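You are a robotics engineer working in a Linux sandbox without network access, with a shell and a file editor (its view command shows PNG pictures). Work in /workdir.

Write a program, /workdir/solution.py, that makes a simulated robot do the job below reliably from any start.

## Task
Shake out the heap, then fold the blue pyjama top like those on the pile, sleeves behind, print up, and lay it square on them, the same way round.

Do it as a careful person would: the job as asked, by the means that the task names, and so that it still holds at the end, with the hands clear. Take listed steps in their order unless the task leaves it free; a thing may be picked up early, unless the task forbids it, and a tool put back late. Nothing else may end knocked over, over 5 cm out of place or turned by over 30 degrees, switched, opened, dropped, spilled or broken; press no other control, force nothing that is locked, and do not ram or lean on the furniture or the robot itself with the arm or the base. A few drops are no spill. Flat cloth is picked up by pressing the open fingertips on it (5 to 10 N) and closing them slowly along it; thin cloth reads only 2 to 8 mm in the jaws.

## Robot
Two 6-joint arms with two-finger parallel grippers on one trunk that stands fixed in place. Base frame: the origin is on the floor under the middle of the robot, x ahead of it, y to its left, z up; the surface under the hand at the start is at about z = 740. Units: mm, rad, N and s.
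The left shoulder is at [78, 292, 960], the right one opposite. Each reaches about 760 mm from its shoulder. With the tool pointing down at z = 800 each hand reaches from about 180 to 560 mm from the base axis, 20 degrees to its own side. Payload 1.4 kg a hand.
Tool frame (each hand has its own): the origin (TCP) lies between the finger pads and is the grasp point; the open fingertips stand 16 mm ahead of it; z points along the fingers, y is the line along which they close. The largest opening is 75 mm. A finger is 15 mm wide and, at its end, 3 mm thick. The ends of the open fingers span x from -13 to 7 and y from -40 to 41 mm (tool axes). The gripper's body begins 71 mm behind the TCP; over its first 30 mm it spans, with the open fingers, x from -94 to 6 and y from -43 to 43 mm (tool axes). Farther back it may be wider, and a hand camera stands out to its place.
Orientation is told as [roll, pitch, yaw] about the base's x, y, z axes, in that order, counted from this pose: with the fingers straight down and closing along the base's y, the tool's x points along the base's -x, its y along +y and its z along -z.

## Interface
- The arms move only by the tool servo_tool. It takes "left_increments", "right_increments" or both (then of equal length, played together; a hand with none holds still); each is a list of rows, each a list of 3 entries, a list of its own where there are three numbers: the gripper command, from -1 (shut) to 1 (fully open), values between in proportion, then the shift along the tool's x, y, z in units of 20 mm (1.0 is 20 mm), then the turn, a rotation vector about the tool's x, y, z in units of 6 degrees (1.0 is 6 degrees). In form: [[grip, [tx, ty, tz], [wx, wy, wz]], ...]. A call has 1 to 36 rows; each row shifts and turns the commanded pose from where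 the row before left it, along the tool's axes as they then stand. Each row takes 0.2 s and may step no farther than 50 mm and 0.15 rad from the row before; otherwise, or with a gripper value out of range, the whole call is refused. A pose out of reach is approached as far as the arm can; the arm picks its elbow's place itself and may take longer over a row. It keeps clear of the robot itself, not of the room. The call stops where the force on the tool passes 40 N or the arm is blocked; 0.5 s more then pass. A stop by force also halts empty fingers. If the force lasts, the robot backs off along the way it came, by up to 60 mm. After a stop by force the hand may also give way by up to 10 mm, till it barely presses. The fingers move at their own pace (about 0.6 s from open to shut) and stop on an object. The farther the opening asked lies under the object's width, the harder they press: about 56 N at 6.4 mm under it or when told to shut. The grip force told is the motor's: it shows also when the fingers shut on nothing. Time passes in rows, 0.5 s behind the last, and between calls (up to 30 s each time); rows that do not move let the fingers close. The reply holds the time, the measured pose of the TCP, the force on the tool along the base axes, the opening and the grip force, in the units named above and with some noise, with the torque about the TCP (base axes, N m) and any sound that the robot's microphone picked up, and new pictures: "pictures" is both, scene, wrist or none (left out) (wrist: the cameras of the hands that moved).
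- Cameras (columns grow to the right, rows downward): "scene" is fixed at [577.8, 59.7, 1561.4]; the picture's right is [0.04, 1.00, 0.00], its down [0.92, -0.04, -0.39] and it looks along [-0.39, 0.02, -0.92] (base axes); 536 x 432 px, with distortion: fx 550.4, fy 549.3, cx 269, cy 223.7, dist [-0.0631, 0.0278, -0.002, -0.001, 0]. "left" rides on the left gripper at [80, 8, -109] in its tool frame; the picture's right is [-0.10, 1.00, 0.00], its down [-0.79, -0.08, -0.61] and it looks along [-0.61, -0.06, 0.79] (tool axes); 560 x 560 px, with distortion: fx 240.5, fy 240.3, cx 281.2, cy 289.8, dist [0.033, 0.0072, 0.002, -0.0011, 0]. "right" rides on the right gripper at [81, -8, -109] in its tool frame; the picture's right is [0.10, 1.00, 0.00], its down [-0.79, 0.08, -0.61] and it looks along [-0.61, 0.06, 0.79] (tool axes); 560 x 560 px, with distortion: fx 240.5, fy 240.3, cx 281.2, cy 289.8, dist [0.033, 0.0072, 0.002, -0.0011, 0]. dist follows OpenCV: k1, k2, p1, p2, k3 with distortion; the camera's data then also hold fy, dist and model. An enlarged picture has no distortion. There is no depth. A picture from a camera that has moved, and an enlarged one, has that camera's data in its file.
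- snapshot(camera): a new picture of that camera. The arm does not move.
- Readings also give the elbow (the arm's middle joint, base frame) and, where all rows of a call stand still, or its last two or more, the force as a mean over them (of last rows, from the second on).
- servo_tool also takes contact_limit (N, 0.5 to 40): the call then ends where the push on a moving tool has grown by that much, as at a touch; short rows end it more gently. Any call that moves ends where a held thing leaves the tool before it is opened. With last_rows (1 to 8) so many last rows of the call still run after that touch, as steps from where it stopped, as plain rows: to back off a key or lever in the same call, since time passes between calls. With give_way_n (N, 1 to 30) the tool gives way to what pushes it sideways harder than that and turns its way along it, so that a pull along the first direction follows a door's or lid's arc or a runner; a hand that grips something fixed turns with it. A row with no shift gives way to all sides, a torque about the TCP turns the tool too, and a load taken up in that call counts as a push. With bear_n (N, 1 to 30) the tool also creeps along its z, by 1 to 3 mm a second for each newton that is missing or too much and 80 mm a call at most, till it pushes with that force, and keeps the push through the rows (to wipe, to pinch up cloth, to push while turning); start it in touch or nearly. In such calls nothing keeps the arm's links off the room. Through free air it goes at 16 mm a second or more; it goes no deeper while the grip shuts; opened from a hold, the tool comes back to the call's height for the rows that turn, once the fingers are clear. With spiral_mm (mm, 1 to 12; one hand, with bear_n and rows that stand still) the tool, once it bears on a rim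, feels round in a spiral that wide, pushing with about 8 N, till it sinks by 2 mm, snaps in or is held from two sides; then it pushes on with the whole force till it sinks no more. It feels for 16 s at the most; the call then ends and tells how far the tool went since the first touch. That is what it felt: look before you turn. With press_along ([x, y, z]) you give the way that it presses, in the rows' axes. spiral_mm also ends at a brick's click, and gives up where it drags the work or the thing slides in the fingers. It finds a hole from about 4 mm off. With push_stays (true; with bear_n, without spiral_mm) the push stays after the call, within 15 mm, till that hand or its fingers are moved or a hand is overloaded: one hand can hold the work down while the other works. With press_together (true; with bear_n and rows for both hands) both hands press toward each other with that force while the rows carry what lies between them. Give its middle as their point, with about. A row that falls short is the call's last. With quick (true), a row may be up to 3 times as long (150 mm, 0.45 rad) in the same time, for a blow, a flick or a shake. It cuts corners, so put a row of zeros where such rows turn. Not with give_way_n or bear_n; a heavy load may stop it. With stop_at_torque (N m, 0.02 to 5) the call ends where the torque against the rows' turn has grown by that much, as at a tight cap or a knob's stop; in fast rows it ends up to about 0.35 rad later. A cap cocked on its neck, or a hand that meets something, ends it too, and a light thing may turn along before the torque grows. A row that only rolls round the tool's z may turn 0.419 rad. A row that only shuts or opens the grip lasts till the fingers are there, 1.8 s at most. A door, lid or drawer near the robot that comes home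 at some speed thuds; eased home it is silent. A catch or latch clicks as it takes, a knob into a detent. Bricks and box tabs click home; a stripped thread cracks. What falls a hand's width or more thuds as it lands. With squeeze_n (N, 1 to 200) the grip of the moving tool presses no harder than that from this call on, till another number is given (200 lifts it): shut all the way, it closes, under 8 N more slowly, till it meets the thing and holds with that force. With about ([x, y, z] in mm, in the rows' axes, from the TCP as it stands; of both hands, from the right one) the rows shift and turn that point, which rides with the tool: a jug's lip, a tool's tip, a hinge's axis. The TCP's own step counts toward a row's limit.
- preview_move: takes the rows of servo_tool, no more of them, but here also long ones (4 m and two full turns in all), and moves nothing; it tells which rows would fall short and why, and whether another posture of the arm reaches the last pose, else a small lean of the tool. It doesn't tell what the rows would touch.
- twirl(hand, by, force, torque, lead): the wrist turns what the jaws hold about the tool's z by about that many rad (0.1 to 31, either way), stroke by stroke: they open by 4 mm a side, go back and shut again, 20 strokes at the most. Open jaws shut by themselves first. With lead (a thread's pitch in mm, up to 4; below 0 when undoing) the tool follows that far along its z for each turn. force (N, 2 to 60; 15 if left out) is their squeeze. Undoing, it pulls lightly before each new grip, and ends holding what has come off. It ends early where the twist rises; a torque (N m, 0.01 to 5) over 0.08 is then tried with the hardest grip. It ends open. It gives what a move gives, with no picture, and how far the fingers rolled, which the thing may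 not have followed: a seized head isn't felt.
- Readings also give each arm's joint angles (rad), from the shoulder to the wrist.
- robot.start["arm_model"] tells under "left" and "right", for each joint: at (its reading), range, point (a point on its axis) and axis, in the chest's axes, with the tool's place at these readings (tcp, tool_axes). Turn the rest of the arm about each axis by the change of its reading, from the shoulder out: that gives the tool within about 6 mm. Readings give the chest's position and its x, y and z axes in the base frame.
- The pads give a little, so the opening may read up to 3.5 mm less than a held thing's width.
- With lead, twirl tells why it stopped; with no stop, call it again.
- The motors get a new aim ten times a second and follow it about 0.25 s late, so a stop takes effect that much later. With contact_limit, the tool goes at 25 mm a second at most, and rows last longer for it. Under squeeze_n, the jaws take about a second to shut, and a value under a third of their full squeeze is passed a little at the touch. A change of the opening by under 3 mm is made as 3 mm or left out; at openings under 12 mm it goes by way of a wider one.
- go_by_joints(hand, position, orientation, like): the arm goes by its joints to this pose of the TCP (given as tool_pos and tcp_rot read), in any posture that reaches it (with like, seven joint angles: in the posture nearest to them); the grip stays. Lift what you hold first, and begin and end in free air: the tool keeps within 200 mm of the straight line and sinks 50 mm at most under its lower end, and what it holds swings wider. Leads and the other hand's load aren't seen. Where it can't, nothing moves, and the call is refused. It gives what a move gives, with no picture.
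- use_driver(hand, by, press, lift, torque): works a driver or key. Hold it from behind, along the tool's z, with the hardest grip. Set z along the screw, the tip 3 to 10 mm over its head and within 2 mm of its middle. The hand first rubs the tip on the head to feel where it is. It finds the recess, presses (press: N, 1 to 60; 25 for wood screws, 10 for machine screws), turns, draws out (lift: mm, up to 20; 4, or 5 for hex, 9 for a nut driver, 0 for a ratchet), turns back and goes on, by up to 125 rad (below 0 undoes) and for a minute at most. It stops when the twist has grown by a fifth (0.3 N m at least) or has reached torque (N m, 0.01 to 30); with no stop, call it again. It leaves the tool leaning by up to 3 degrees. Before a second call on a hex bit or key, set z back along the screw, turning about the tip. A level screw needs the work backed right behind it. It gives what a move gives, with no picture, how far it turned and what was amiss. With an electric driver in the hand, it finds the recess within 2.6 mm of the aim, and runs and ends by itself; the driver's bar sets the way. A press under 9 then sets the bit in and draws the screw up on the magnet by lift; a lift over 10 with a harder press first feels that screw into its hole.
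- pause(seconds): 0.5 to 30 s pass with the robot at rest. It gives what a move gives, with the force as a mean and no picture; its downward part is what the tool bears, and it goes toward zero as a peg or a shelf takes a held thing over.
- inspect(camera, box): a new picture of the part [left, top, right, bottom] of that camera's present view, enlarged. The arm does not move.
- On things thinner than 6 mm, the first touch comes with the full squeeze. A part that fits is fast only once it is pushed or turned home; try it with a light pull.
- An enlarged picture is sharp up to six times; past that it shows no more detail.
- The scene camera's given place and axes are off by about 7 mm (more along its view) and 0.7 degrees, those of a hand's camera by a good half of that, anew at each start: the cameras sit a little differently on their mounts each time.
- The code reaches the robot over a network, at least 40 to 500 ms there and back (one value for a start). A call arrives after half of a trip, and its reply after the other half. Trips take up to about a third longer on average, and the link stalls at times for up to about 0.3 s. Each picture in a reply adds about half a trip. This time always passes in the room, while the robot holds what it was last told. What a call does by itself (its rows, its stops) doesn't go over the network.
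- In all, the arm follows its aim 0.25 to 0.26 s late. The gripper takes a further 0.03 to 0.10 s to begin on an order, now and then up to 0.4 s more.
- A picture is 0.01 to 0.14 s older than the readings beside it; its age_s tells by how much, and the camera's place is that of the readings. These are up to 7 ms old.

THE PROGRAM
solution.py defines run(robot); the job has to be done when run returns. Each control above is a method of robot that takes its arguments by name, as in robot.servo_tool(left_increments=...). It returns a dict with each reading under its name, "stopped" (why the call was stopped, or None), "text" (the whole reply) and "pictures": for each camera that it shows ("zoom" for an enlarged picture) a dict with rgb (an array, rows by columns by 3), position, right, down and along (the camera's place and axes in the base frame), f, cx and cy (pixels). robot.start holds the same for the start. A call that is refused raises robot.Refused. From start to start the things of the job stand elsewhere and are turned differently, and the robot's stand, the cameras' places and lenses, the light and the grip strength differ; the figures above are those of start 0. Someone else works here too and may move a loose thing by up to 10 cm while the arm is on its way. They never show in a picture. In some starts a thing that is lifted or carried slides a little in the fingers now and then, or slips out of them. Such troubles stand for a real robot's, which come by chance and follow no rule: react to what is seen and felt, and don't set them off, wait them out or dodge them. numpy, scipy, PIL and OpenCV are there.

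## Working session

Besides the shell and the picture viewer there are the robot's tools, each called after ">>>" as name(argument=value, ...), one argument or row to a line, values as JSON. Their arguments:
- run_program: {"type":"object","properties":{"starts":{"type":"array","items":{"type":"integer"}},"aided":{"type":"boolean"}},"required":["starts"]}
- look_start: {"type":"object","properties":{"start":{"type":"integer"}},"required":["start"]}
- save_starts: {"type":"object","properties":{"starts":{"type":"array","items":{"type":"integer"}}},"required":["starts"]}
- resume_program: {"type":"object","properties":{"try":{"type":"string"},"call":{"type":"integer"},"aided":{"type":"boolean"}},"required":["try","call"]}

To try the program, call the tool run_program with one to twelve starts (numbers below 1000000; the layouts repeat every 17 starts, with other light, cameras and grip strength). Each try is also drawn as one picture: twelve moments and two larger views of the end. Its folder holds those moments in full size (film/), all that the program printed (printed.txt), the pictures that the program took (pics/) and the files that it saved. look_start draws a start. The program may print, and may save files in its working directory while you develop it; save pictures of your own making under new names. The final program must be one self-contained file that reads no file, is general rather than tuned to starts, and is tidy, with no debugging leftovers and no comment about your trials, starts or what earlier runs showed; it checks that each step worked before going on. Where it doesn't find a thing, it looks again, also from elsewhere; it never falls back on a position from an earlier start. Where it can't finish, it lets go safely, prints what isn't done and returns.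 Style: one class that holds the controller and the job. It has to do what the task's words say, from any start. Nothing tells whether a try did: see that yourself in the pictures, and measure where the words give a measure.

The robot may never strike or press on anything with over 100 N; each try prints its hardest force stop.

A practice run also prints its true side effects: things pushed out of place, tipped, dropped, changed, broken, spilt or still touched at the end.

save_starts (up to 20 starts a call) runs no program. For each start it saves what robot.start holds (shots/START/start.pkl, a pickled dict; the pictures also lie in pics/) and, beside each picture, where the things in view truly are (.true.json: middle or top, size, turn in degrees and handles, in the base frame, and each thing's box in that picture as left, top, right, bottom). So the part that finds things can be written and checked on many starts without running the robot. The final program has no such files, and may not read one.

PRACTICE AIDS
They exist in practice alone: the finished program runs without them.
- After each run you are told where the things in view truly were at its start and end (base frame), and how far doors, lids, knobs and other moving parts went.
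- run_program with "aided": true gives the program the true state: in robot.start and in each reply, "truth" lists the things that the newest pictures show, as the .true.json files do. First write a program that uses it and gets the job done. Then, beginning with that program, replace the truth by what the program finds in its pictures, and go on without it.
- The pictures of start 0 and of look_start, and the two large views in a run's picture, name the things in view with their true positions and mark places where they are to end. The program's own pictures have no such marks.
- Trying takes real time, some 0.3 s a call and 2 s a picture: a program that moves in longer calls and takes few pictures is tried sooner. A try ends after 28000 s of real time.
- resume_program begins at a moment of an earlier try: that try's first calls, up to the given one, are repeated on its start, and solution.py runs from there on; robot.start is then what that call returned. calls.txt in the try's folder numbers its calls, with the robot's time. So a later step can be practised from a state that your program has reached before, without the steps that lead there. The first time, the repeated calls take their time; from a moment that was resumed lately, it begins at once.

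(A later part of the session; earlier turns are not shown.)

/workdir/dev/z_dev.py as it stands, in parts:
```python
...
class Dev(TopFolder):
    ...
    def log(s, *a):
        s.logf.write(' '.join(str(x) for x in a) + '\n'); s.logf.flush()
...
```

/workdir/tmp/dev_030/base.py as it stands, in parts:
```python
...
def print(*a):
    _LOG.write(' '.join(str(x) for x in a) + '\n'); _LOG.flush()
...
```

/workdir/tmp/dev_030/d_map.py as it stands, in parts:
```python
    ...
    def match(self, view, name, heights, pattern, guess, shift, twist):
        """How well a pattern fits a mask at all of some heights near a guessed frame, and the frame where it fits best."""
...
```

View /workdir/tmp/a.png

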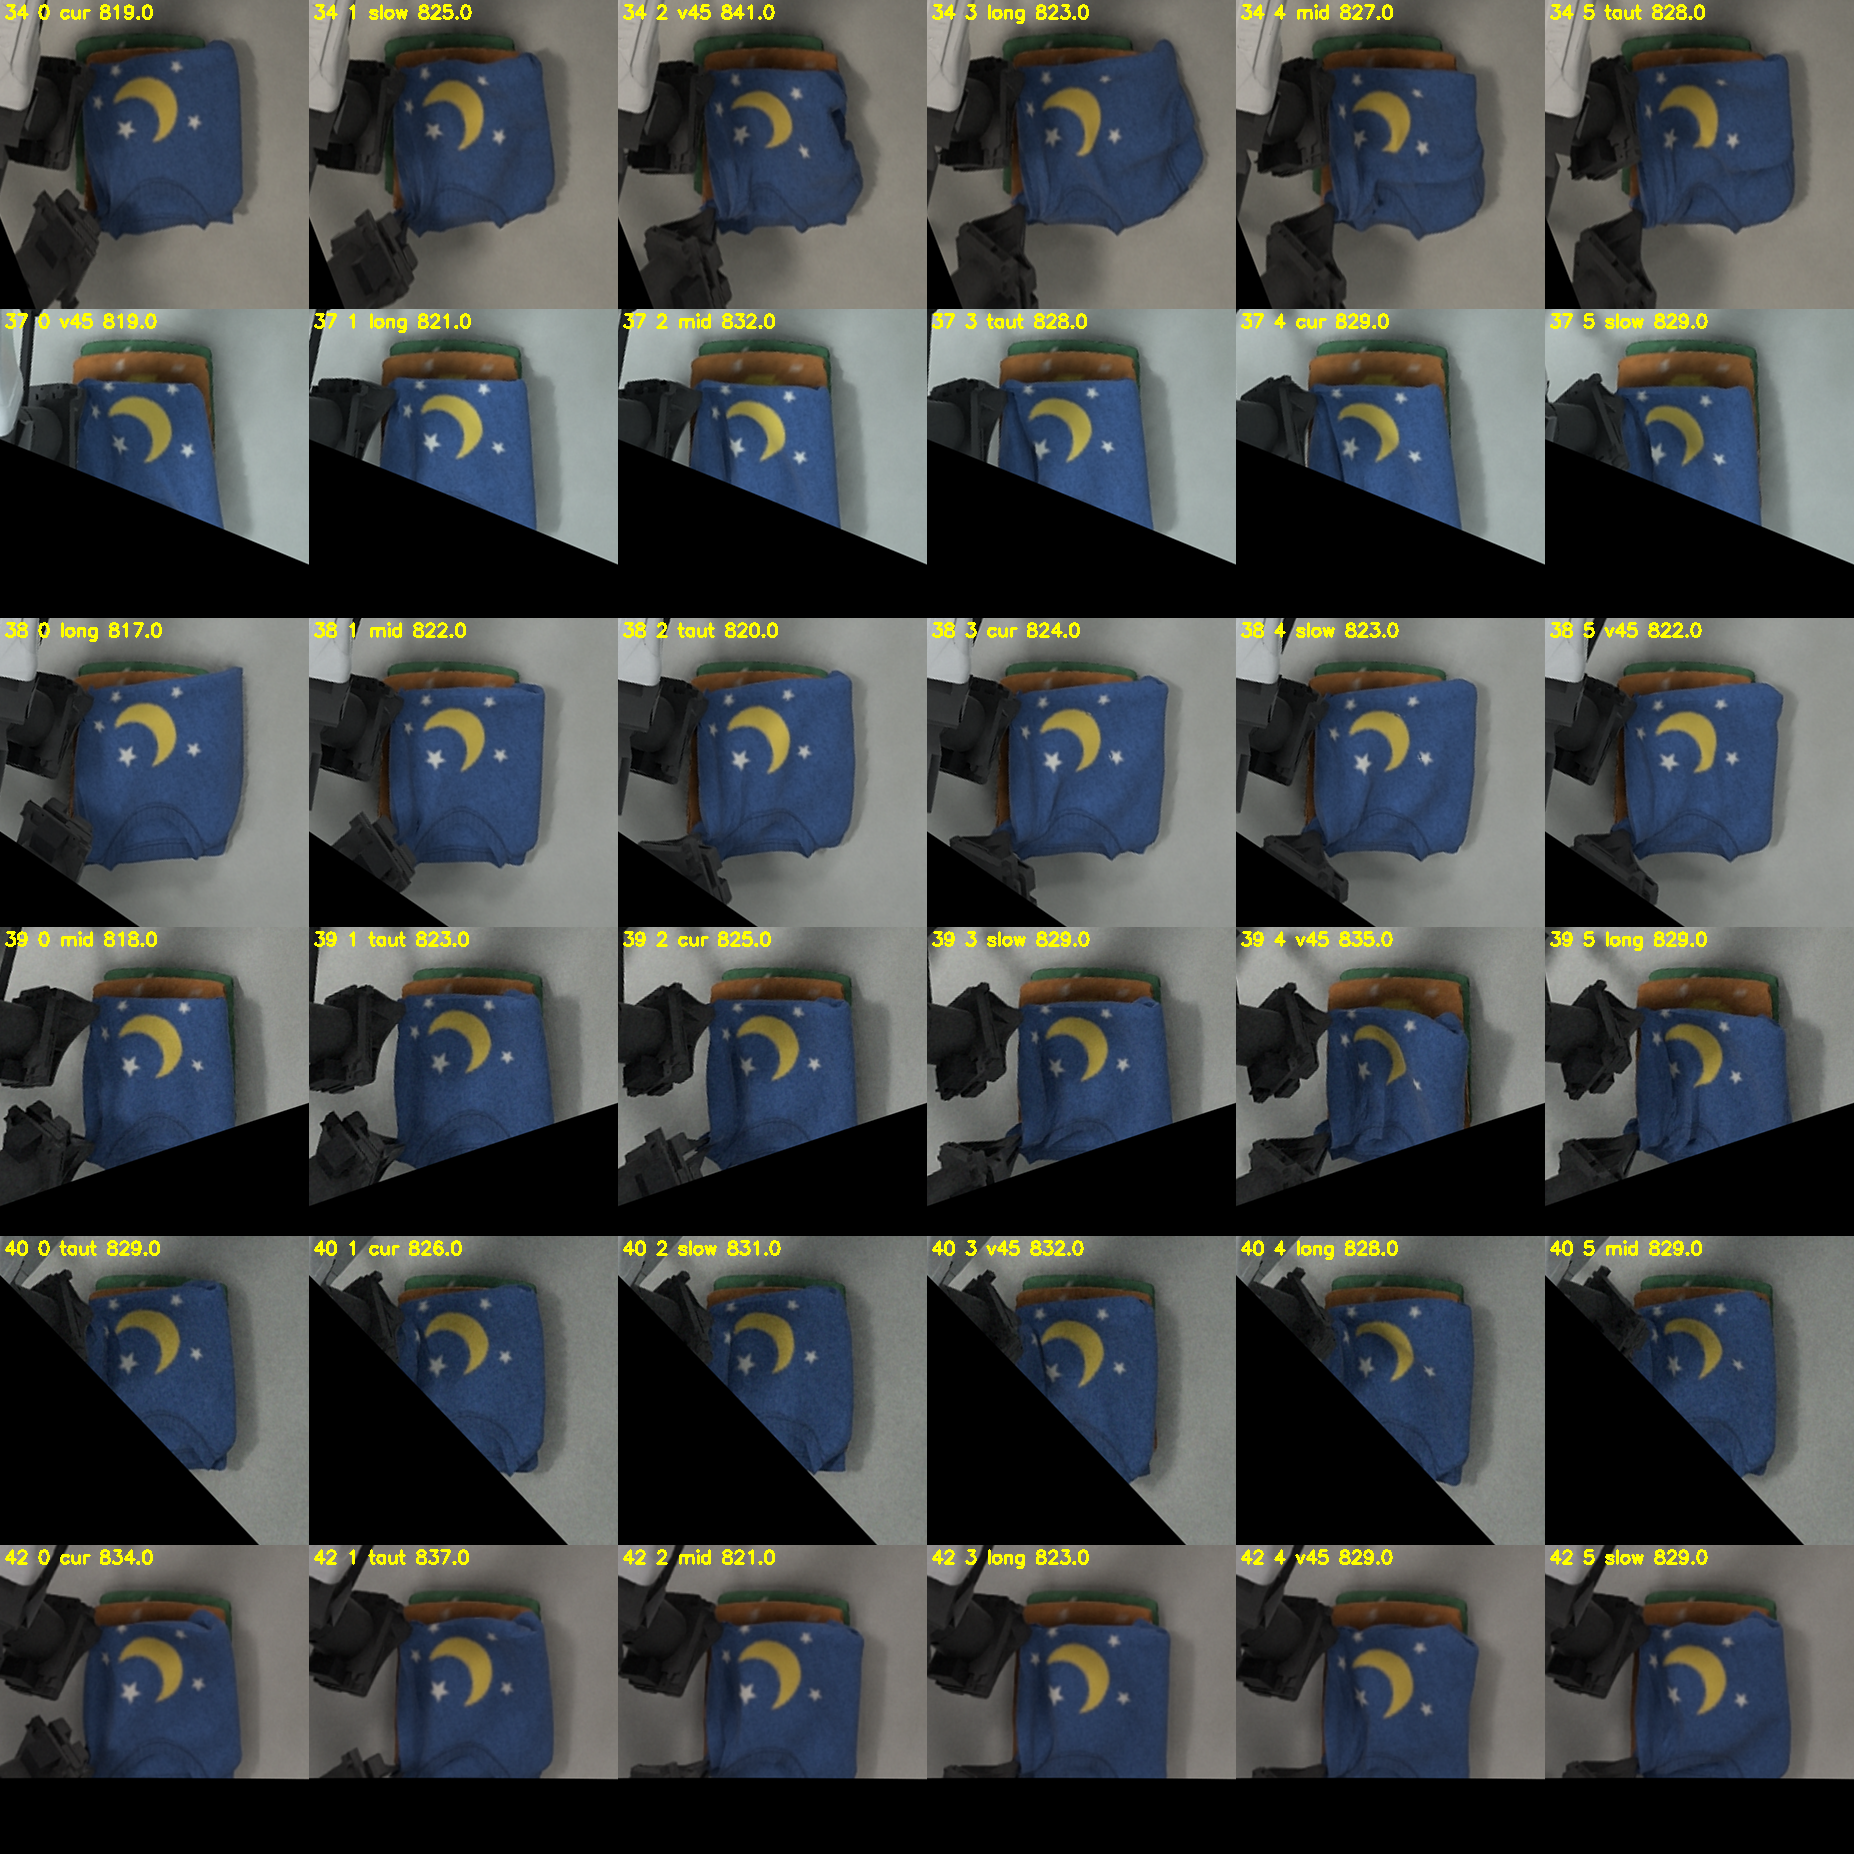

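```bash
cd /workdir && for d in runs/040_start* runs/032_start*; do echo "== $d"; awk '/^PILE right/{p=$0} /^PILE left/{l=$0} /left offset/{o=$0} /^HALF/{h=$0} /^TRUE/{t=$0} /^line width/{if(!done){print p; print l; print h; print t; print $0}; done=1} /^(LAY |SCORE)/{if(!d2)print $0; d2=1}' $d/log.txt | cut -c1-200; done
```

```text
== runs/040_start34
PILE right true [ 493. -248.] -54.0 seen [-14.8  -8.1] 1 green [ -7.3 -16.9] 1.0
PILE left true [ 493. -248.] -54.0 seen [-10.6   6.8] 1 green [ -7.3 -16.9] 1.0
HALF L 212 skew -1.0 packet [   3. -177.] [214. 220.] body 3.0
TRUE neck [5. 2.] own [[36, -148], [9, 154], [83, 224], [124, -168]] top 788.0
line width 169 154
LAY cur corners [[89, -87], [91, 93], [-126, 93], [-112, -81]] neck [89.  2.] top 819.0 own [[80, 33], [101, -30], [17, 21], [-31, -10]]
== runs/040_start36
PILE right true [ 448. -256.] -76.0 seen [-5.9 -7. ] 0 green [-12.4  -8.3] -2.0
PILE left true [ 448. -256.] -76.0 seen [-10.8  -9.8] 1 green [-12.4  -8.3] -2.0
HALF L 211 skew 1.7 packet [  -3. -193.] [213. 198.] body -3.0
TRUE neck [15. -7.] own [[-9, -154], [10, 152], [73, 172], [132, -186]] top 777.0
line width 166 162
LAY slow corners [[121, -96], [122, 94], [-83, 75], [-96, -70]] neck [103.  -6.] top 836.0 own [[129, 52], [119, -35], [30, 34], [15, -11]]
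== runs/040_start37
PILE right true [ 465. -243.] -61.0 seen [-0.8 -0.6] 1 green [-3.7 -2.5] -2.0
PILE left true [ 465. -243.] -61.0 seen [-17.1   4. ] 1 green [-3.7 -2.5] -2.0
HALF L 204 skew -0.4 packet [   4. -228.] [207. 171.] body 4.0
TRUE neck [ 14. -14.] own [[21, -164], [42, 112], [67, 136], [120, -229]] top 775.0
line width 168 168
LAY v45 corners [[125, -91], [134, 82], [-78, 68], [-90, -77]] neck [113.   7.] top 819.0 own [[132, 11], [85, -78], [31, 27], [44, -37]]
== runs/040_start38
PILE right true [ 466. -244.] -59.0 seen [3.2 8.5] -1 green [-4.5  0.3] -2.0
PILE left true [ 466. -244.] -59.0 seen [-8.4  4.9] 0 green [-4.5  0.3] -2.0
HALF L 210 skew 1.0 packet [   0. -201.] [212. 230.] body 0.0
TRUE neck [20.  5.] own [[60, -140], [27, 162], [88, 239], [136, -154]] top 775.0
line width 171 164
LAY long corners [[112, -83], [106, 110], [-109, 135], [-106, -66]] neck [102.   6.] top 817.0 own [[98, 91], [105, -16], [42, 25], [-20, 70]]
== runs/040_start39
PILE right true [ 474. -238.] -60.0 seen [-8.1  4.2] 1 green [-4.5  0.3] -2.0
PILE left true [ 474. -238.] -60.0 seen [-22.  -4.] 1 green [-4.5  0.3] -2.0
HALF L 209 skew 0.8 packet [  -0. -210.] [211. 230.] body -0.0
TRUE neck [6. 2.] own [[-4, -149], [22, 131], [84, 227], [108, -175]] top 771.0
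line width 175 170
LAY mid corners [[104, -94], [129, 82], [-96, 81], [-96, -78]] neck [109.  -6.] top 818.0 own [[124, 19], [105, -55], [46, 32], [19, -35]]
== runs/040_start40
PILE right true [ 471. -241.] -49.0 seen [-8.7  3.4] -1 green [-7.7 -1.2] -2.0
PILE left true [ 471. -241.] -49.0 seen [-10.3  -0.1] 0 green [-7.7 -1.2] -2.0
HALF L 214 skew -0.8 packet [  -2. -203.] [215. 215.] body -2.0
TRUE neck [15. -3.] own [[11, -155], [17, 153], [124, 209], [129, -171]] top 777.0
line width 185 176
LAY taut corners [[111, -91], [100, 84], [-128, 78], [-106, -80]] neck [89.  9.] top 829.0 own [[79, 11], [106, -55], [21, 19], [-31, -23]]
== runs/040_start41
PILE right true [ 452. -203.] -49.0 seen [-5.8  3.1] 0 green [-9.8 -2.1] -2.0
PILE left true [ 452. -203.] -49.0 seen [-14.8   2.2] 1 green [-9.8 -2.1] -2.0
HALF L 218 skew 1.2 packet [   3. -211.] [219. 203.] body 3.0
TRUE neck [8. 2.] own [[6, -141], [31, 176], [100, 177], [127, -191]] top 773.0
line width 182 166
LAY taut corners [[97, -97], [121, 79], [-101, 93], [-107, -74]] neck [106.  -2.] top 830.0 own [[105, 28], [97, -29], [44, 14], [-2, -16]]
== runs/040_start42
PILE right true [ 495. -230.] -43.0 seen [-11.   -8.2] -1 green [-7.   3.1] -2.0
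PILE left true [ 495. -230.] -43.0 seen [-17.2 -14.5] -1 green [-7.   3.1] -2.0
HALF L 211 skew 0.5 packet [   4. -210.] [213. 240.] body 4.0
TRUE neck [ 12. -14.] own [[69, -163], [40, 151], [86, 223], [135, -208]] top 769.0
line width 166 163
LAY cur corners [[94, -89], [114, 90], [-100, 82], [-92, -69]] neck [102.   2.] top 834.0 own [[101, 23], [104, -27], [40, 17], [-5, -28]]
== runs/040_start44
PILE right true [ 467. -255.] -65.0 seen [-6.   8.7] 0 green [-2.3  2.2] -3.0
PILE left true [ 467. -255.] -65.0 seen [-7.5 17.6] 0 green [-2.3  2.2] -3.0
HALF L 214 skew -0.5 packet [   3. -210.] [215. 188.] body 3.0
TRUE neck [21.  5.] own [[46, -144], [33, 151], [133, 184], [133, -165]] top 770.0
line width 163 162
LAY slow corners [[95, -93], [79, 91], [-114, 77], [-106, -81]] neck [75. 15.] top 839.0 own [[68, 10], [97, -64], [17, 17], [-37, -36]]
== runs/040_start45
PILE right true [ 467. -236.] -54.0 seen [4.9 2. ] 0 green [-5.2  1.3] -3.0
PILE left true [ 467. -236.] -54.0 seen [ -9.5 -17.5] -1 green [-5.2  1.3] -3.0
HALF L 210 skew -2.6 packet [   9. -218.] [214. 190.] body 9.0
TRUE neck [22. -8.] own [[45, -172], [43, 119], [124, 178], [142, -212]] top 781.0
line width 173 165
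LAY v45 corners [[109, -104], [117, 89], [-85, 101], [-99, -56]] neck [114.  -5.] top 822.0 own [[103, 16], [101, -73], [46, 40], [26, -24]]
== runs/040_start46
PILE right true [ 480. -257.] -58.0 seen [-2.7 -0.5] 0 green [-5.6 -7.1] -1.0
PILE left true [ 480. -257.] -58.0 seen [-14.1 -15.8] 0 green [-5.6 -7.1] -1.0
HALF L 214 skew -1.0 packet [   8. -229.] [215. 184.] body 8.0
TRUE neck [13. -7.] own [[43, -156], [13, 139], [67, 172], [126, -211]] top 788.0
line width 178 172
LAY long corners [[100, -93], [125, 91], [-91, 96], [-100, -62]] neck [111.  -2.] top 823.0 own [[111, 50], [117, -43], [48, 42], [20, -16]]
== runs/040_start49
== runs/032_start17
PILE right true [ 492. -236.] -53.0 seen [-14.4  -8.4] 0 green [-4.6  2.2] -3.0
PILE left true [ 492. -236.] -53.0 seen [-13.5   9.3] 0 green [-4.6  2.2] -3.0
HALF L 209 skew 2.0 packet [  -9. -196.] [211. 199.] body -9.0
TRUE neck [17. -7.] own [[40, -126], [31, 155], [119, 158], [142, -188]] top 772.0
line width {'right': 46.0, 'left': 192.0632605761228} 167 157
SCORE corners [[112, -93], [120, 88], [-107, 86], [-99, -90]] neck [87.  6.] top 822.0 own [[111, 38], [103, -43], [13, 18], [-23, -35]]
== runs/032_start18
== runs/032_start19
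PILE right true [ 445. -258.] -75.0 seen [-5.1 -1.8] 0 green [-5.7  5.7] -2.0
PILE left true [ 445. -258.] -75.0 seen [-14.3 -10.8] 1 green [-5.7  5.7] -2.0
HALF L 215 skew -1.9 packet [   1. -204.] [221. 223.] body 1.0
TRUE neck [ 12. -10.] own [[17, -170], [11, 140], [82, 214], [118, -181]] top 773.0
line width {'right': 46.0, 'left': 195.71392170361534} 169 168
SCORE corners [[120, -82], [109, 93], [-102, 71], [-89, -81]] neck [103.   3.] top 827.0 own [[93, 11], [107, -29], [19, 48], [8, -28]]
== runs/032_start20
PILE right true [ 466. -255.] -61.0 seen [0.6 0.8] 0 green [-3.6 -0.3] -3.0
PILE left true [ 466. -255.] -61.0 seen [-15.7   4. ] 0 green [-3.6 -0.3] -3.0
HALF L 211 skew -3.0 packet [   6. -204.] [214. 141.] body 6.0
TRUE neck [17. 10.] own [[25, -160], [14, 108], [78, 81], [128, -184]] top 777.0
line width {'right': 46.0, 'left': 193.55984780656365} 172 164
SCORE corners [[113, -97], [110, 85], [-61, 98], [-99, -81]] neck [ 97. -11.] top 843.0 own [[106, 19], [101, -65], [32, -69], [9, 9]]
== runs/032_start22
PILE right true [ 474. -251.] -61.0 seen [-5.5  8.5] 0 green [-11.6 -10.7] -1.0
PILE left true [ 474. -251.] -61.0 seen [-19.   -2.8] 1 green [-11.6 -10.7] -1.0
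HALF L 207 skew 0.7 packet [  -6. -209.] [208. 183.] body -5.0
TRUE neck [ 2. -0.] own [[17, -144], [21, 144], [120, 158], [93, -159]] top 776.0
line width {'right': 46.0, 'left': 189.35869042397965} 171 162
SCORE corners [[123, -80], [117, 83], [-79, 80], [-100, -78]] neck [103.   1.] top 843.0 own [[104, 24], [109, -49], [24, 29], [-10, -7]]
== runs/032_start24
PILE right true [ 451. -194.] -46.0 seen [-4.8  3.1] 1 green [-2.2  2.1] -3.0
PILE left true [ 451. -194.] -46.0 seen [-14.7   3.4] 2 green [-2.2  2.1] -3.0
HALF L 217 skew -1.5 packet [  -2. -226.] [218. 181.] body -2.0
TRUE neck [ 8. -1.] own [[60, -156], [32, 140], [117, 147], [114, -200]] top 771.0
line width {'right': 46.0, 'left': 198.03304807210208} 172 165
SCORE corners [[103, -92], [121, 83], [-72, 101], [-93, -77]] neck [112.  -1.] top 834.0 own [[101, 5], [100, -60], [21, 34], [-5, 18]]
== runs/032_start25
PILE right true [ 498. -228.] -42.0 seen [-12.5 -11.2] -1 green [-6.2  3.9] -3.0
PILE left true [ 498. -228.] -42.0 seen [-18.8 -12.9] -1 green [-6.2  3.9] -3.0
HALF L 215 skew 0.6 packet [   6. -209.] [216. 200.] body 6.0
TRUE neck [ 12. -24.] own [[20, -166], [18, 129], [108, 136], [132, -226]] top 767.0
line width {'right': 46.0, 'left': 197.46584977514527} 178 175
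SCORE corners [[102, -91], [95, 95], [-111, 74], [-102, -75]] neck [94. 12.] top 830.0 own [[86, 19], [100, -35], [41, 18], [-6, -33]]
== runs/032_start26
PILE right true [553. -89.] -34.0 seen [ -6.1 -12.3] -1 green [ 0.6 -0.8] 3.0
PILE left true [553. -89.] -34.0 seen [-11.5  -5. ] 0 green [ 0.6 -0.8] 3.0
HALF L 210 skew 1.3 packet [ -11. -200.] [214. 188.] body -11.0
TRUE neck [15.  8.] own [[5, -158], [11, 142], [135, 153], [136, -168]] top 779.0
line width {'right': 46.0, 'left': 193.3525301705147} 173 164
SCORE corners [[117, -73], [123, 89], [-105, 59], [-103, -82]] neck [101.  -7.] top 827.0 own [[111, 20], [104, -37], [-2, 50], [27, -18]]
== runs/032_start27
PILE right true [ 460. -250.] -70.0 seen [-5.6  7.1] 0 green [-0.5  4.4] -2.0
PILE left true [ 460. -250.] -70.0 seen [-10.   12.8] 1 green [-0.5  4.4] -2.0
HALF L 220 skew -2.9 packet [   4. -208.] [222. 186.] body 4.0
TRUE neck [15.  6.] own [[33, -159], [33, 142], [123, 180], [121, -188]] top 774.0
line width {'right': 46.0, 'left': 199.45203772230334} 174 172
SCORE corners [[116, -89], [108, 93], [-111, 61], [-98, -86]] neck [106.   5.] top 821.0 own [[102, 9], [107, -70], [10, 24], [15, -36]]
== runs/032_start30
PILE right true [ 477. -246.] -53.0 seen [-1.6  7.8] 0 green [-7.8 -0.4] -1.0
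PILE left true [ 477. -246.] -53.0 seen [-6.9 18.8] 1 green [-7.8 -0.4] -1.0
HALF L 221 skew 1.1 packet [   6. -214.] [222. 189.] body 6.0
TRUE neck [15.  1.] own [[16, -132], [56, 139], [109, 159], [120, -166]] top 770.0
line width {'right': 46.103742179978326, 'left': 204.08126811983547} 184 178
SCORE corners [[106, -84], [100, 88], [-120, 89], [-105, -78]] neck [99. 15.] top 823.0 own [[87, 18], [80, -45], [36, 15], [-26, -24]]
== runs/032_start31
PILE right true [ 481. -252.] -65.0 seen [-5.  -8.6] 0 green [-2.3  2.2] -3.0
PILE left true [ 481. -252.] -65.0 seen [-8.9 -5.7] 0 green [-2.3  2.2] -3.0
HALF L 215 skew 3.5 packet [   4. -198.] [218. 229.] body 4.0
TRUE neck [ 13. -10.] own [[0, -139], [37, 163], [92, 224], [135, -199]] top 773.0
line width {'right': 70.0, 'left': 199.01988887817902} 157 150
SCORE corners [[101, -98], [86, 89], [-104, 92], [-105, -82]] neck [81. 27.] top 836.0 own [[78, 16], [100, -52], [51, -36], [-59, -24]]
== runs/032_start33
PILE right true [ 454. -292.] -59.0 seen [-2.9 -6.8] 0 green [-5.5 -1.4] -2.0
PILE left true [ 454. -292.] -59.0 seen [-12.1   4.8] 1 green [-5.5 -1.4] -2.0
HALF L 214 skew -1.2 packet [   1. -205.] [216. 196.] body 1.0
TRUE neck [15. -3.] own [[13, -154], [58, 139], [132, 160], [127, -184]] top 774.0
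line width {'right': 46.0, 'left': 196.02830651216027} 169 163
SCORE corners [[122, -73], [111, 88], [-101, 74], [-95, -82]] neck [107.  -2.] top 832.0 own [[99, 28], [74, -30], [14, 33], [24, -27]]
```

```bash
cd /workdir && cat > tmp/reg.py <<'EOF'
import re,glob,sys,numpy as np
np.set_printoptions(precision=2,suppress=True,linewidth=200)
num=lambda s:[float(x) for x in re.findall(r'-?\d+\.?\d*',s)]
R=[]
for run in sys.argv[1:]:
  for d in sorted(glob.glob(f'runs/{run}_start*')):
    L=open(d+'/log.txt').read().split('\n'); rec={}
    for l in L:
        if l.startswith('line width'): rec['w']=num(l)[-2:]; rec['done']=1
        if not rec.get('done'):
            if l.startswith('PILE right'): rec['r']=num(l)[3:6]
            if l.startswith('PILE left'): rec['l']=num(l)[3:6]
            if l.startswith('HALF'): rec['L']=num(l)[0]; rec['skew']=num(l)[1]
            if l.startswith('shift left'): rec['sl']=num(l)[2:4]
            if l.startswith('shift right'): rec['sr']=num(l)[2:4]
        if re.match('LAY |SCORE',l) and 'c' not in rec:
            v=num(l[l.index('corners'):]); rec['c']=np.array(v[:8]).reshape(4,2); rec['neck']=v[8:10]; rec['top']=v[10]
    if 'c' in rec and 'l' in rec: rec['d']=d; R.append(rec)
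def fit(name,y,X):
    X=np.c_[np.ones(len(y)),X]; b=np.linalg.lstsq(X,y,rcond=None)[0]; r=y-X@b; print(name,'mean %.1f sd %.1f'%(y.mean(),y.std()),b,'+-',np.sqrt(np.diag(np.linalg.inv(X.T@X)))*r.std(),'res %.1f'%r.std())
g=lambda k:np.array([r[k] for r in R]); c=g('c'); dl=g('l')-g('r'); print(len(R))
S=np.sort(c[:,:,0],1); T=np.sort(c[:,:,1],1)
for n,y in (('centre s',c[:,:,0].mean(1)),('neck s',g('neck')[:,0]),('collar',S[:,2:].mean(1)),('fold',S[:,:2].mean(1))):
    fit(n,y,dl[:,:1]); fit(n,y,np.c_[g('l')[:,0],g('r')[:,0]]); fit(n,y,np.c_[dl[:,0],dl[:,1],g('w')[:,0]-g('w')[:,1],g('L')-213])
for n,y in (('centre t',c[:,:,1].mean(1)),('neck t',g('neck')[:,1]),('near',T[:,:2].mean(1)),('far',T[:,2:].mean(1))):
    fit(n,y,dl[:,:2]); fit(n,y,np.c_[g('l')[:,1],g('r')[:,1]])
EOF
python3 tmp/reg.py 029 030 032 040
```

```text
43
centre s mean -3.5 sd 13.5 [-10.01  -0.89] +- [3.11 0.34] res 12.5
centre s mean -3.5 sd 13.5 [-12.09  -1.02   0.82] +- [6.33 0.49 0.39] res 12.5
centre s mean -3.5 sd 13.5 [-5.28 -0.35 -0.07  0.17 -1.41] +- [4.76 0.42 0.2  0.28 0.47] res 10.9
neck s mean 94.6 sd 11.4 [88.25 -0.87] +- [2.55 0.28] res 10.3
neck s mean 94.6 sd 11.4 [87.22 -0.93  0.83] +- [5.19 0.4  0.32] res 10.2
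neck s mean 94.6 sd 11.4 [88.28 -0.51 -0.23  0.34 -0.24] +- [4.24 0.37 0.18 0.25 0.42] res 9.7
collar mean 101.0 sd 14.0 [96.58 -0.61] +- [3.39 0.37] res 13.6
collar mean 101.0 sd 14.0 [95.08 -0.7   0.56] +- [6.89 0.53 0.42] res 13.6
collar mean 101.0 sd 14.0 [103.14   0.05  -0.11   0.08  -1.59] +- [5.23 0.46 0.22 0.31 0.52] res 12.0
fold mean -108.1 sd 14.1 [-116.6    -1.17] +- [3.09 0.34] res 12.4
fold mean -108.1 sd 14.1 [-119.27   -1.34    1.08] +- [6.28 0.48 0.38] res 12.4
fold mean -108.1 sd 14.1 [-113.7    -0.74   -0.02    0.26   -1.24] +- [4.79 0.42 0.2  0.28 0.48] res 11.0
centre t mean 2.4 sd 5.7 [ 2.67  0.05 -0.27] +- [1.44 0.17 0.09] res 5.0
centre t mean 2.4 sd 5.7 [ 2.31 -0.24  0.28] +- [0.76 0.08 0.11] res 5.0
neck t mean 7.3 sd 9.9 [11.17  0.54 -0.23] +- [2.76 0.33 0.17] res 9.6
neck t mean 7.3 sd 9.9 [7.48 0.05 0.33] +- [1.46 0.15 0.2 ] res 9.5
near mean -81.6 sd 6.1 [-80.04   0.24  -0.37] +- [1.47 0.18 0.09] res 5.1
near mean -81.6 sd 6.1 [-81.75  -0.3    0.27] +- [0.8  0.08 0.11] res 5.2
far mean 86.4 sd 8.1 [85.38 -0.13 -0.17] +- [2.22 0.26 0.14] res 7.7
far mean 86.4 sd 8.1 [86.36 -0.18  0.28] +- [1.18 0.12 0.16] res 7.7
```

```bash
cd /workdir && python3 tmp/reg.py 032 040 | grep -E 'centre|neck s|^[0-9]'; cat dev/exp17.py; cat tmp/hs.py; cat tmp/sh.py; grep -h heights runs/032_start{17,19,25,26}/log.txt
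```

```text
22
centre s mean 5.1 sd 9.4 [-4.84 -1.29] +- [2.34 0.25] res 6.3
centre s mean 5.1 sd 9.4 [-9.54 -1.59  1.13] +- [4.48 0.34 0.27] res 6.1
centre s mean 5.1 sd 9.4 [-1.35 -1.17  0.09 -0.24 -0.77] +- [3.75 0.3  0.16 0.19 0.36] res 5.7
neck s mean 100.1 sd 10.2 [89.82 -1.34] +- [2.68 0.28] res 7.2
neck s mean 100.1 sd 10.2 [88.34 -1.43  1.29] +- [5.28 0.4  0.32] res 7.2
neck s mean 100.1 sd 10.2 [86.43 -1.42 -0.09  0.26  0.57] +- [4.54 0.37 0.19 0.23 0.43] res 6.8
centre t mean 1.9 sd 5.9 [ 1.59 -0.05 -0.17] +- [2.43 0.27 0.16] res 5.6
centre t mean 1.9 sd 5.9 [ 2.03 -0.16  0.28] +- [1.19 0.13 0.19] res 5.5
class Exp(Dev):
    def work(s):
        s.survey(); s.pile_at = Frame((440, -370), -10); s.fetch_pile(); rng = np.random.default_rng(s.N)
        kinds = [(k, l, st, lg) for k, l in (('A', 6), ('A', 20), ('B', 2), ('B', 20), ('C', 2), ('C', 20)) for st, lg in ((4, 1), (10, 1), (16, 5), (25, 1))]
        for k in range(10):
            kind, lean, step, legs = kinds[(s.N * 10 + k * 7) % len(kinds)]
            T, G = s.true(), s.true('green'); az = azimuth('right', G.origin)
            want = az + (90 if az < -12 else -90)
            side = int(np.argmin([abs(wrap(G.heading + 90 * i - want)) for i in range(4)])); n = G.heading + 90 * side
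            first = G.origin - (PILE_HALF[side % 2] + 2) * unit(n)
            slant = np.clip(wrap(azimuth('right', first + 70 * unit(n)) + (90 if az < -12 else -90) - n) + np.sign(az + 12) * np.clip((380 - np.linalg.norm(G.origin - ARM_BASE['right'][:2])) / 5, -12, 12), -14, 14)
            s.opening['right'] = 75.0 if kind == 'C' else 0.0
            spin = 90 * np.sign(wrap(az - n)) if kind == 'A' else 180
            R = attitude(n, lean + (15 if kind == 'A' else 0), spin)
            P = [first - 30 * unit(n)] + [first + d * unit(n + slant) for d in np.linspace(0, 140, 6)]
            W = [on_tips(at_height(p, 749), R) for p in P]
            if max(s.strains({'right': w})[0].max() for w in W) > 7: s.log('skip', kind, lean); continue
            s.travel({'right': raised(W[0], 90)}); s.move({'right': raised(W[0], 6)}, step=25, settle=1); lag = -6.0
            for _ in range(3):
                lag += 0.8 * (s.pose('right')[0][2] - W[0][0][2]); s.move({'right': raised(W[0], -lag)}, settle=1)
            h = [s.pose('right')[0][2] - W[0][0][2]]
            for part in ([W[1:]] if legs == 1 else [[w] for w in W[1:]]):
                s.play(s.rows_through({'right': [raised(w, -lag) for w in part]}, step)); h.append(s.pose('right')[0][2] - part[-1][0][2])
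            p, r = s.pose('right'); s.move({'right': [(p - at_height(25 * unit(n), -z), r) for z in (10, 100)]}, step=30)
            s.opening['right'] = 75.0; s.look_down(G.origin + 140 * unit(n)); T2, G2 = s.true(), s.true('green')
            a, b = Frame(G.origin, n).st(T.origin), Frame(G2.origin, n + G2.heading - G.heading).st(T2.origin)
            s.log('EXP', kind, lean, 'step', step, 'legs', legs, 'h', np.round(h).astype(int), 'moved', Frame(G.origin, n).st(G2.origin).round(), G2.heading - G.heading,
                  'orange before', a.round(), T.heading - G.heading, 'after', b.round(), T2.heading - G2.heading)
VAR = {}
import sys,glob,re,pickle,numpy as np
run=sys.argv[1]
for d in sorted(glob.glob(f'runs/{run}_start*')):
    L=open(d+'/log.txt').read().split('\n'); prev=None; H=None
    for l in L:
        if l.startswith('heights'): H=l[8:]
        m=re.search(r'green \[\s*(\S+)\s+(\S+)\s*\] (\S+)',l)
        if m:
            g=np.array([float(x) for x in m.groups()]); g[2]=(g[2]+180)%360-180
            if H and prev is not None: print(d[-2:],'%-48s'%H,'shear',g.round().astype(int),'change %.0f %.0f'%(np.hypot(*(g-prev)[:2]),g[2]-prev[2]))
            prev=g;H=None
exec(open('/workdir/dev/off.py').read())
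import re
def parse(l):
    out={}
    for m in re.finditer(r'\| (l|r) \[([^\]]*)\] e\[([^\]]*)\] F\[([^\]]*)\] g([\d.]+)',l): out[m[1]]=(np.array(m[2].split(),float),np.array(m[3].split(),float),float(m[5]))
    return out
for dname in sorted(sum([glob.glob(f'runs/{r}_start*') for r in sys.argv[1:]],[])):
    fs=glob.glob(dname+'/*_end.pkl')
    if not fs: continue
    s,d=revive(fs[0]); v=d['views'][0]; G0=s.pile.moved(108,0,180); P=s.print_frame(v,G0,812,60,20)
    g=s.pile.grid((-220,220),(-220,220)); c=g.cells(s.patches([v],g,(PILE_Z+6,PILE_Z+20),'top')[0]); ts=np.arange(-65,66,10)
    sl=np.polyfit(ts,[c[abs(c[:,1]-t)<4,0].min() for t in ts],1); ss=np.arange(-80,61,10)
    far=np.polyfit(ss,[c[abs(c[:,0]-a)<4,1].max() for a in ss],1); near=np.polyfit(ss,[c[abs(c[:,0]-a)<4,1].min() for a in ss],1)
    L=open(dname+'/log.txt').read().split('\n'); i=max(k for k,l in enumerate(L) if l.startswith('line width')); hi=parse(L[i-1]); end=parse(L[i+1])
    j=max(k for k,l in enumerate(L[:i]) if l.startswith('shift right')); rows=[parse(l) for l in L[j:i-2] if l.startswith('t ')]
    pin={h:[r[h] for r in rows if h in r][-1] for h in 'lr'}
    s2,d2=revive(sorted(glob.glob(dname+'/*_hem.pkl'))[-1]); fr={v['camera'][0]:s2.print_frame(v,Frame(*d2['frame']),754) for v in d2['views']}; H=Frame(*d2['frame'])
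    tt={h:H.st(pin[h][0][:2]+pin[h][1][:2]-(fr[h].xy(*MOON)-H.xy(*MOON))).round() for h in 'lr'}
    A=Frame((0,0),s.pile.heading)
    print(dname[5:].ljust(12),'pile %4.0f'%s.pile.heading,'print %5.1f'%(wrap(P.heading-G0.heading) if P else 99),'moon',s.pile.st(P.xy(*MOON)).round() if P else '','fold %5.1f %4.0f'%(np.degrees(-np.arctan(sl[0])),sl[1]),'far %5.1f %3.0f near %5.1f %3.0f'%(np.degrees(far[0]),far[1],np.degrees(near[0]),near[1]),'| dz',hi['r'][1][2]-hi['l'][1][2],'hi',A.st(hi['l'][1]).round(),A.st(hi['r'][1]).round(),'pin',tt['l'],tt['r'],'top',d['truth']['blue']['top_z'])
heights [0, 0, -1, 3, 6, 8, 8, 8]
heights [3, 2, 1, -1, -4, -1, -1, 0, 0]
heights [0, 2, 3, 3, -5, -3, -1]
heights [-2, 9, 2, 3, 3, 0, 6, 7]
heights [-3, 3, 3, 2, -2, -4, 0, 1, 1, 1]
heights [0, -3, 1, 3, 5, 5]
heights [0, 2, -5, 3, 2, 1, 0]
heights [-1, 7, 3, 2, -5, -8, 0, 2, 5, 4]
heights [0, -3, 1, 2, 2, 1, 2, 1, -1, -1]
heights [2, 2, -5, 0, 1, 1, 0, 0, 4, 3]
heights [0, -3, 1, 4, 7, 8, 9, 10, 10, 10]
heights [-1, -2, 1, 1, 1, 0, 0]
heights [-1, -2, 1, 4, 7, 8, 8]
heights [-2, 2, -3, -1, 0, -1, 0, 4, 5, 4]
heights [-1, -5, 2, 2, 2, 2, -1, -1]
heights [-2, 1, 2, 3, 4, 6, 8, 8]
heights [-2, 1, 1, 1, 3, 4, 4]
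heights [-2, 5, -7, 3, 8, 3, 3, 4]
heights [-1, 1, -2, 2, 3, 2]
heights [0, -1, -4, -4, 4, 5, 7, 8, 10, 9]
heights [-6, 5, 4, 7, 7, 8, 10, 10]
```

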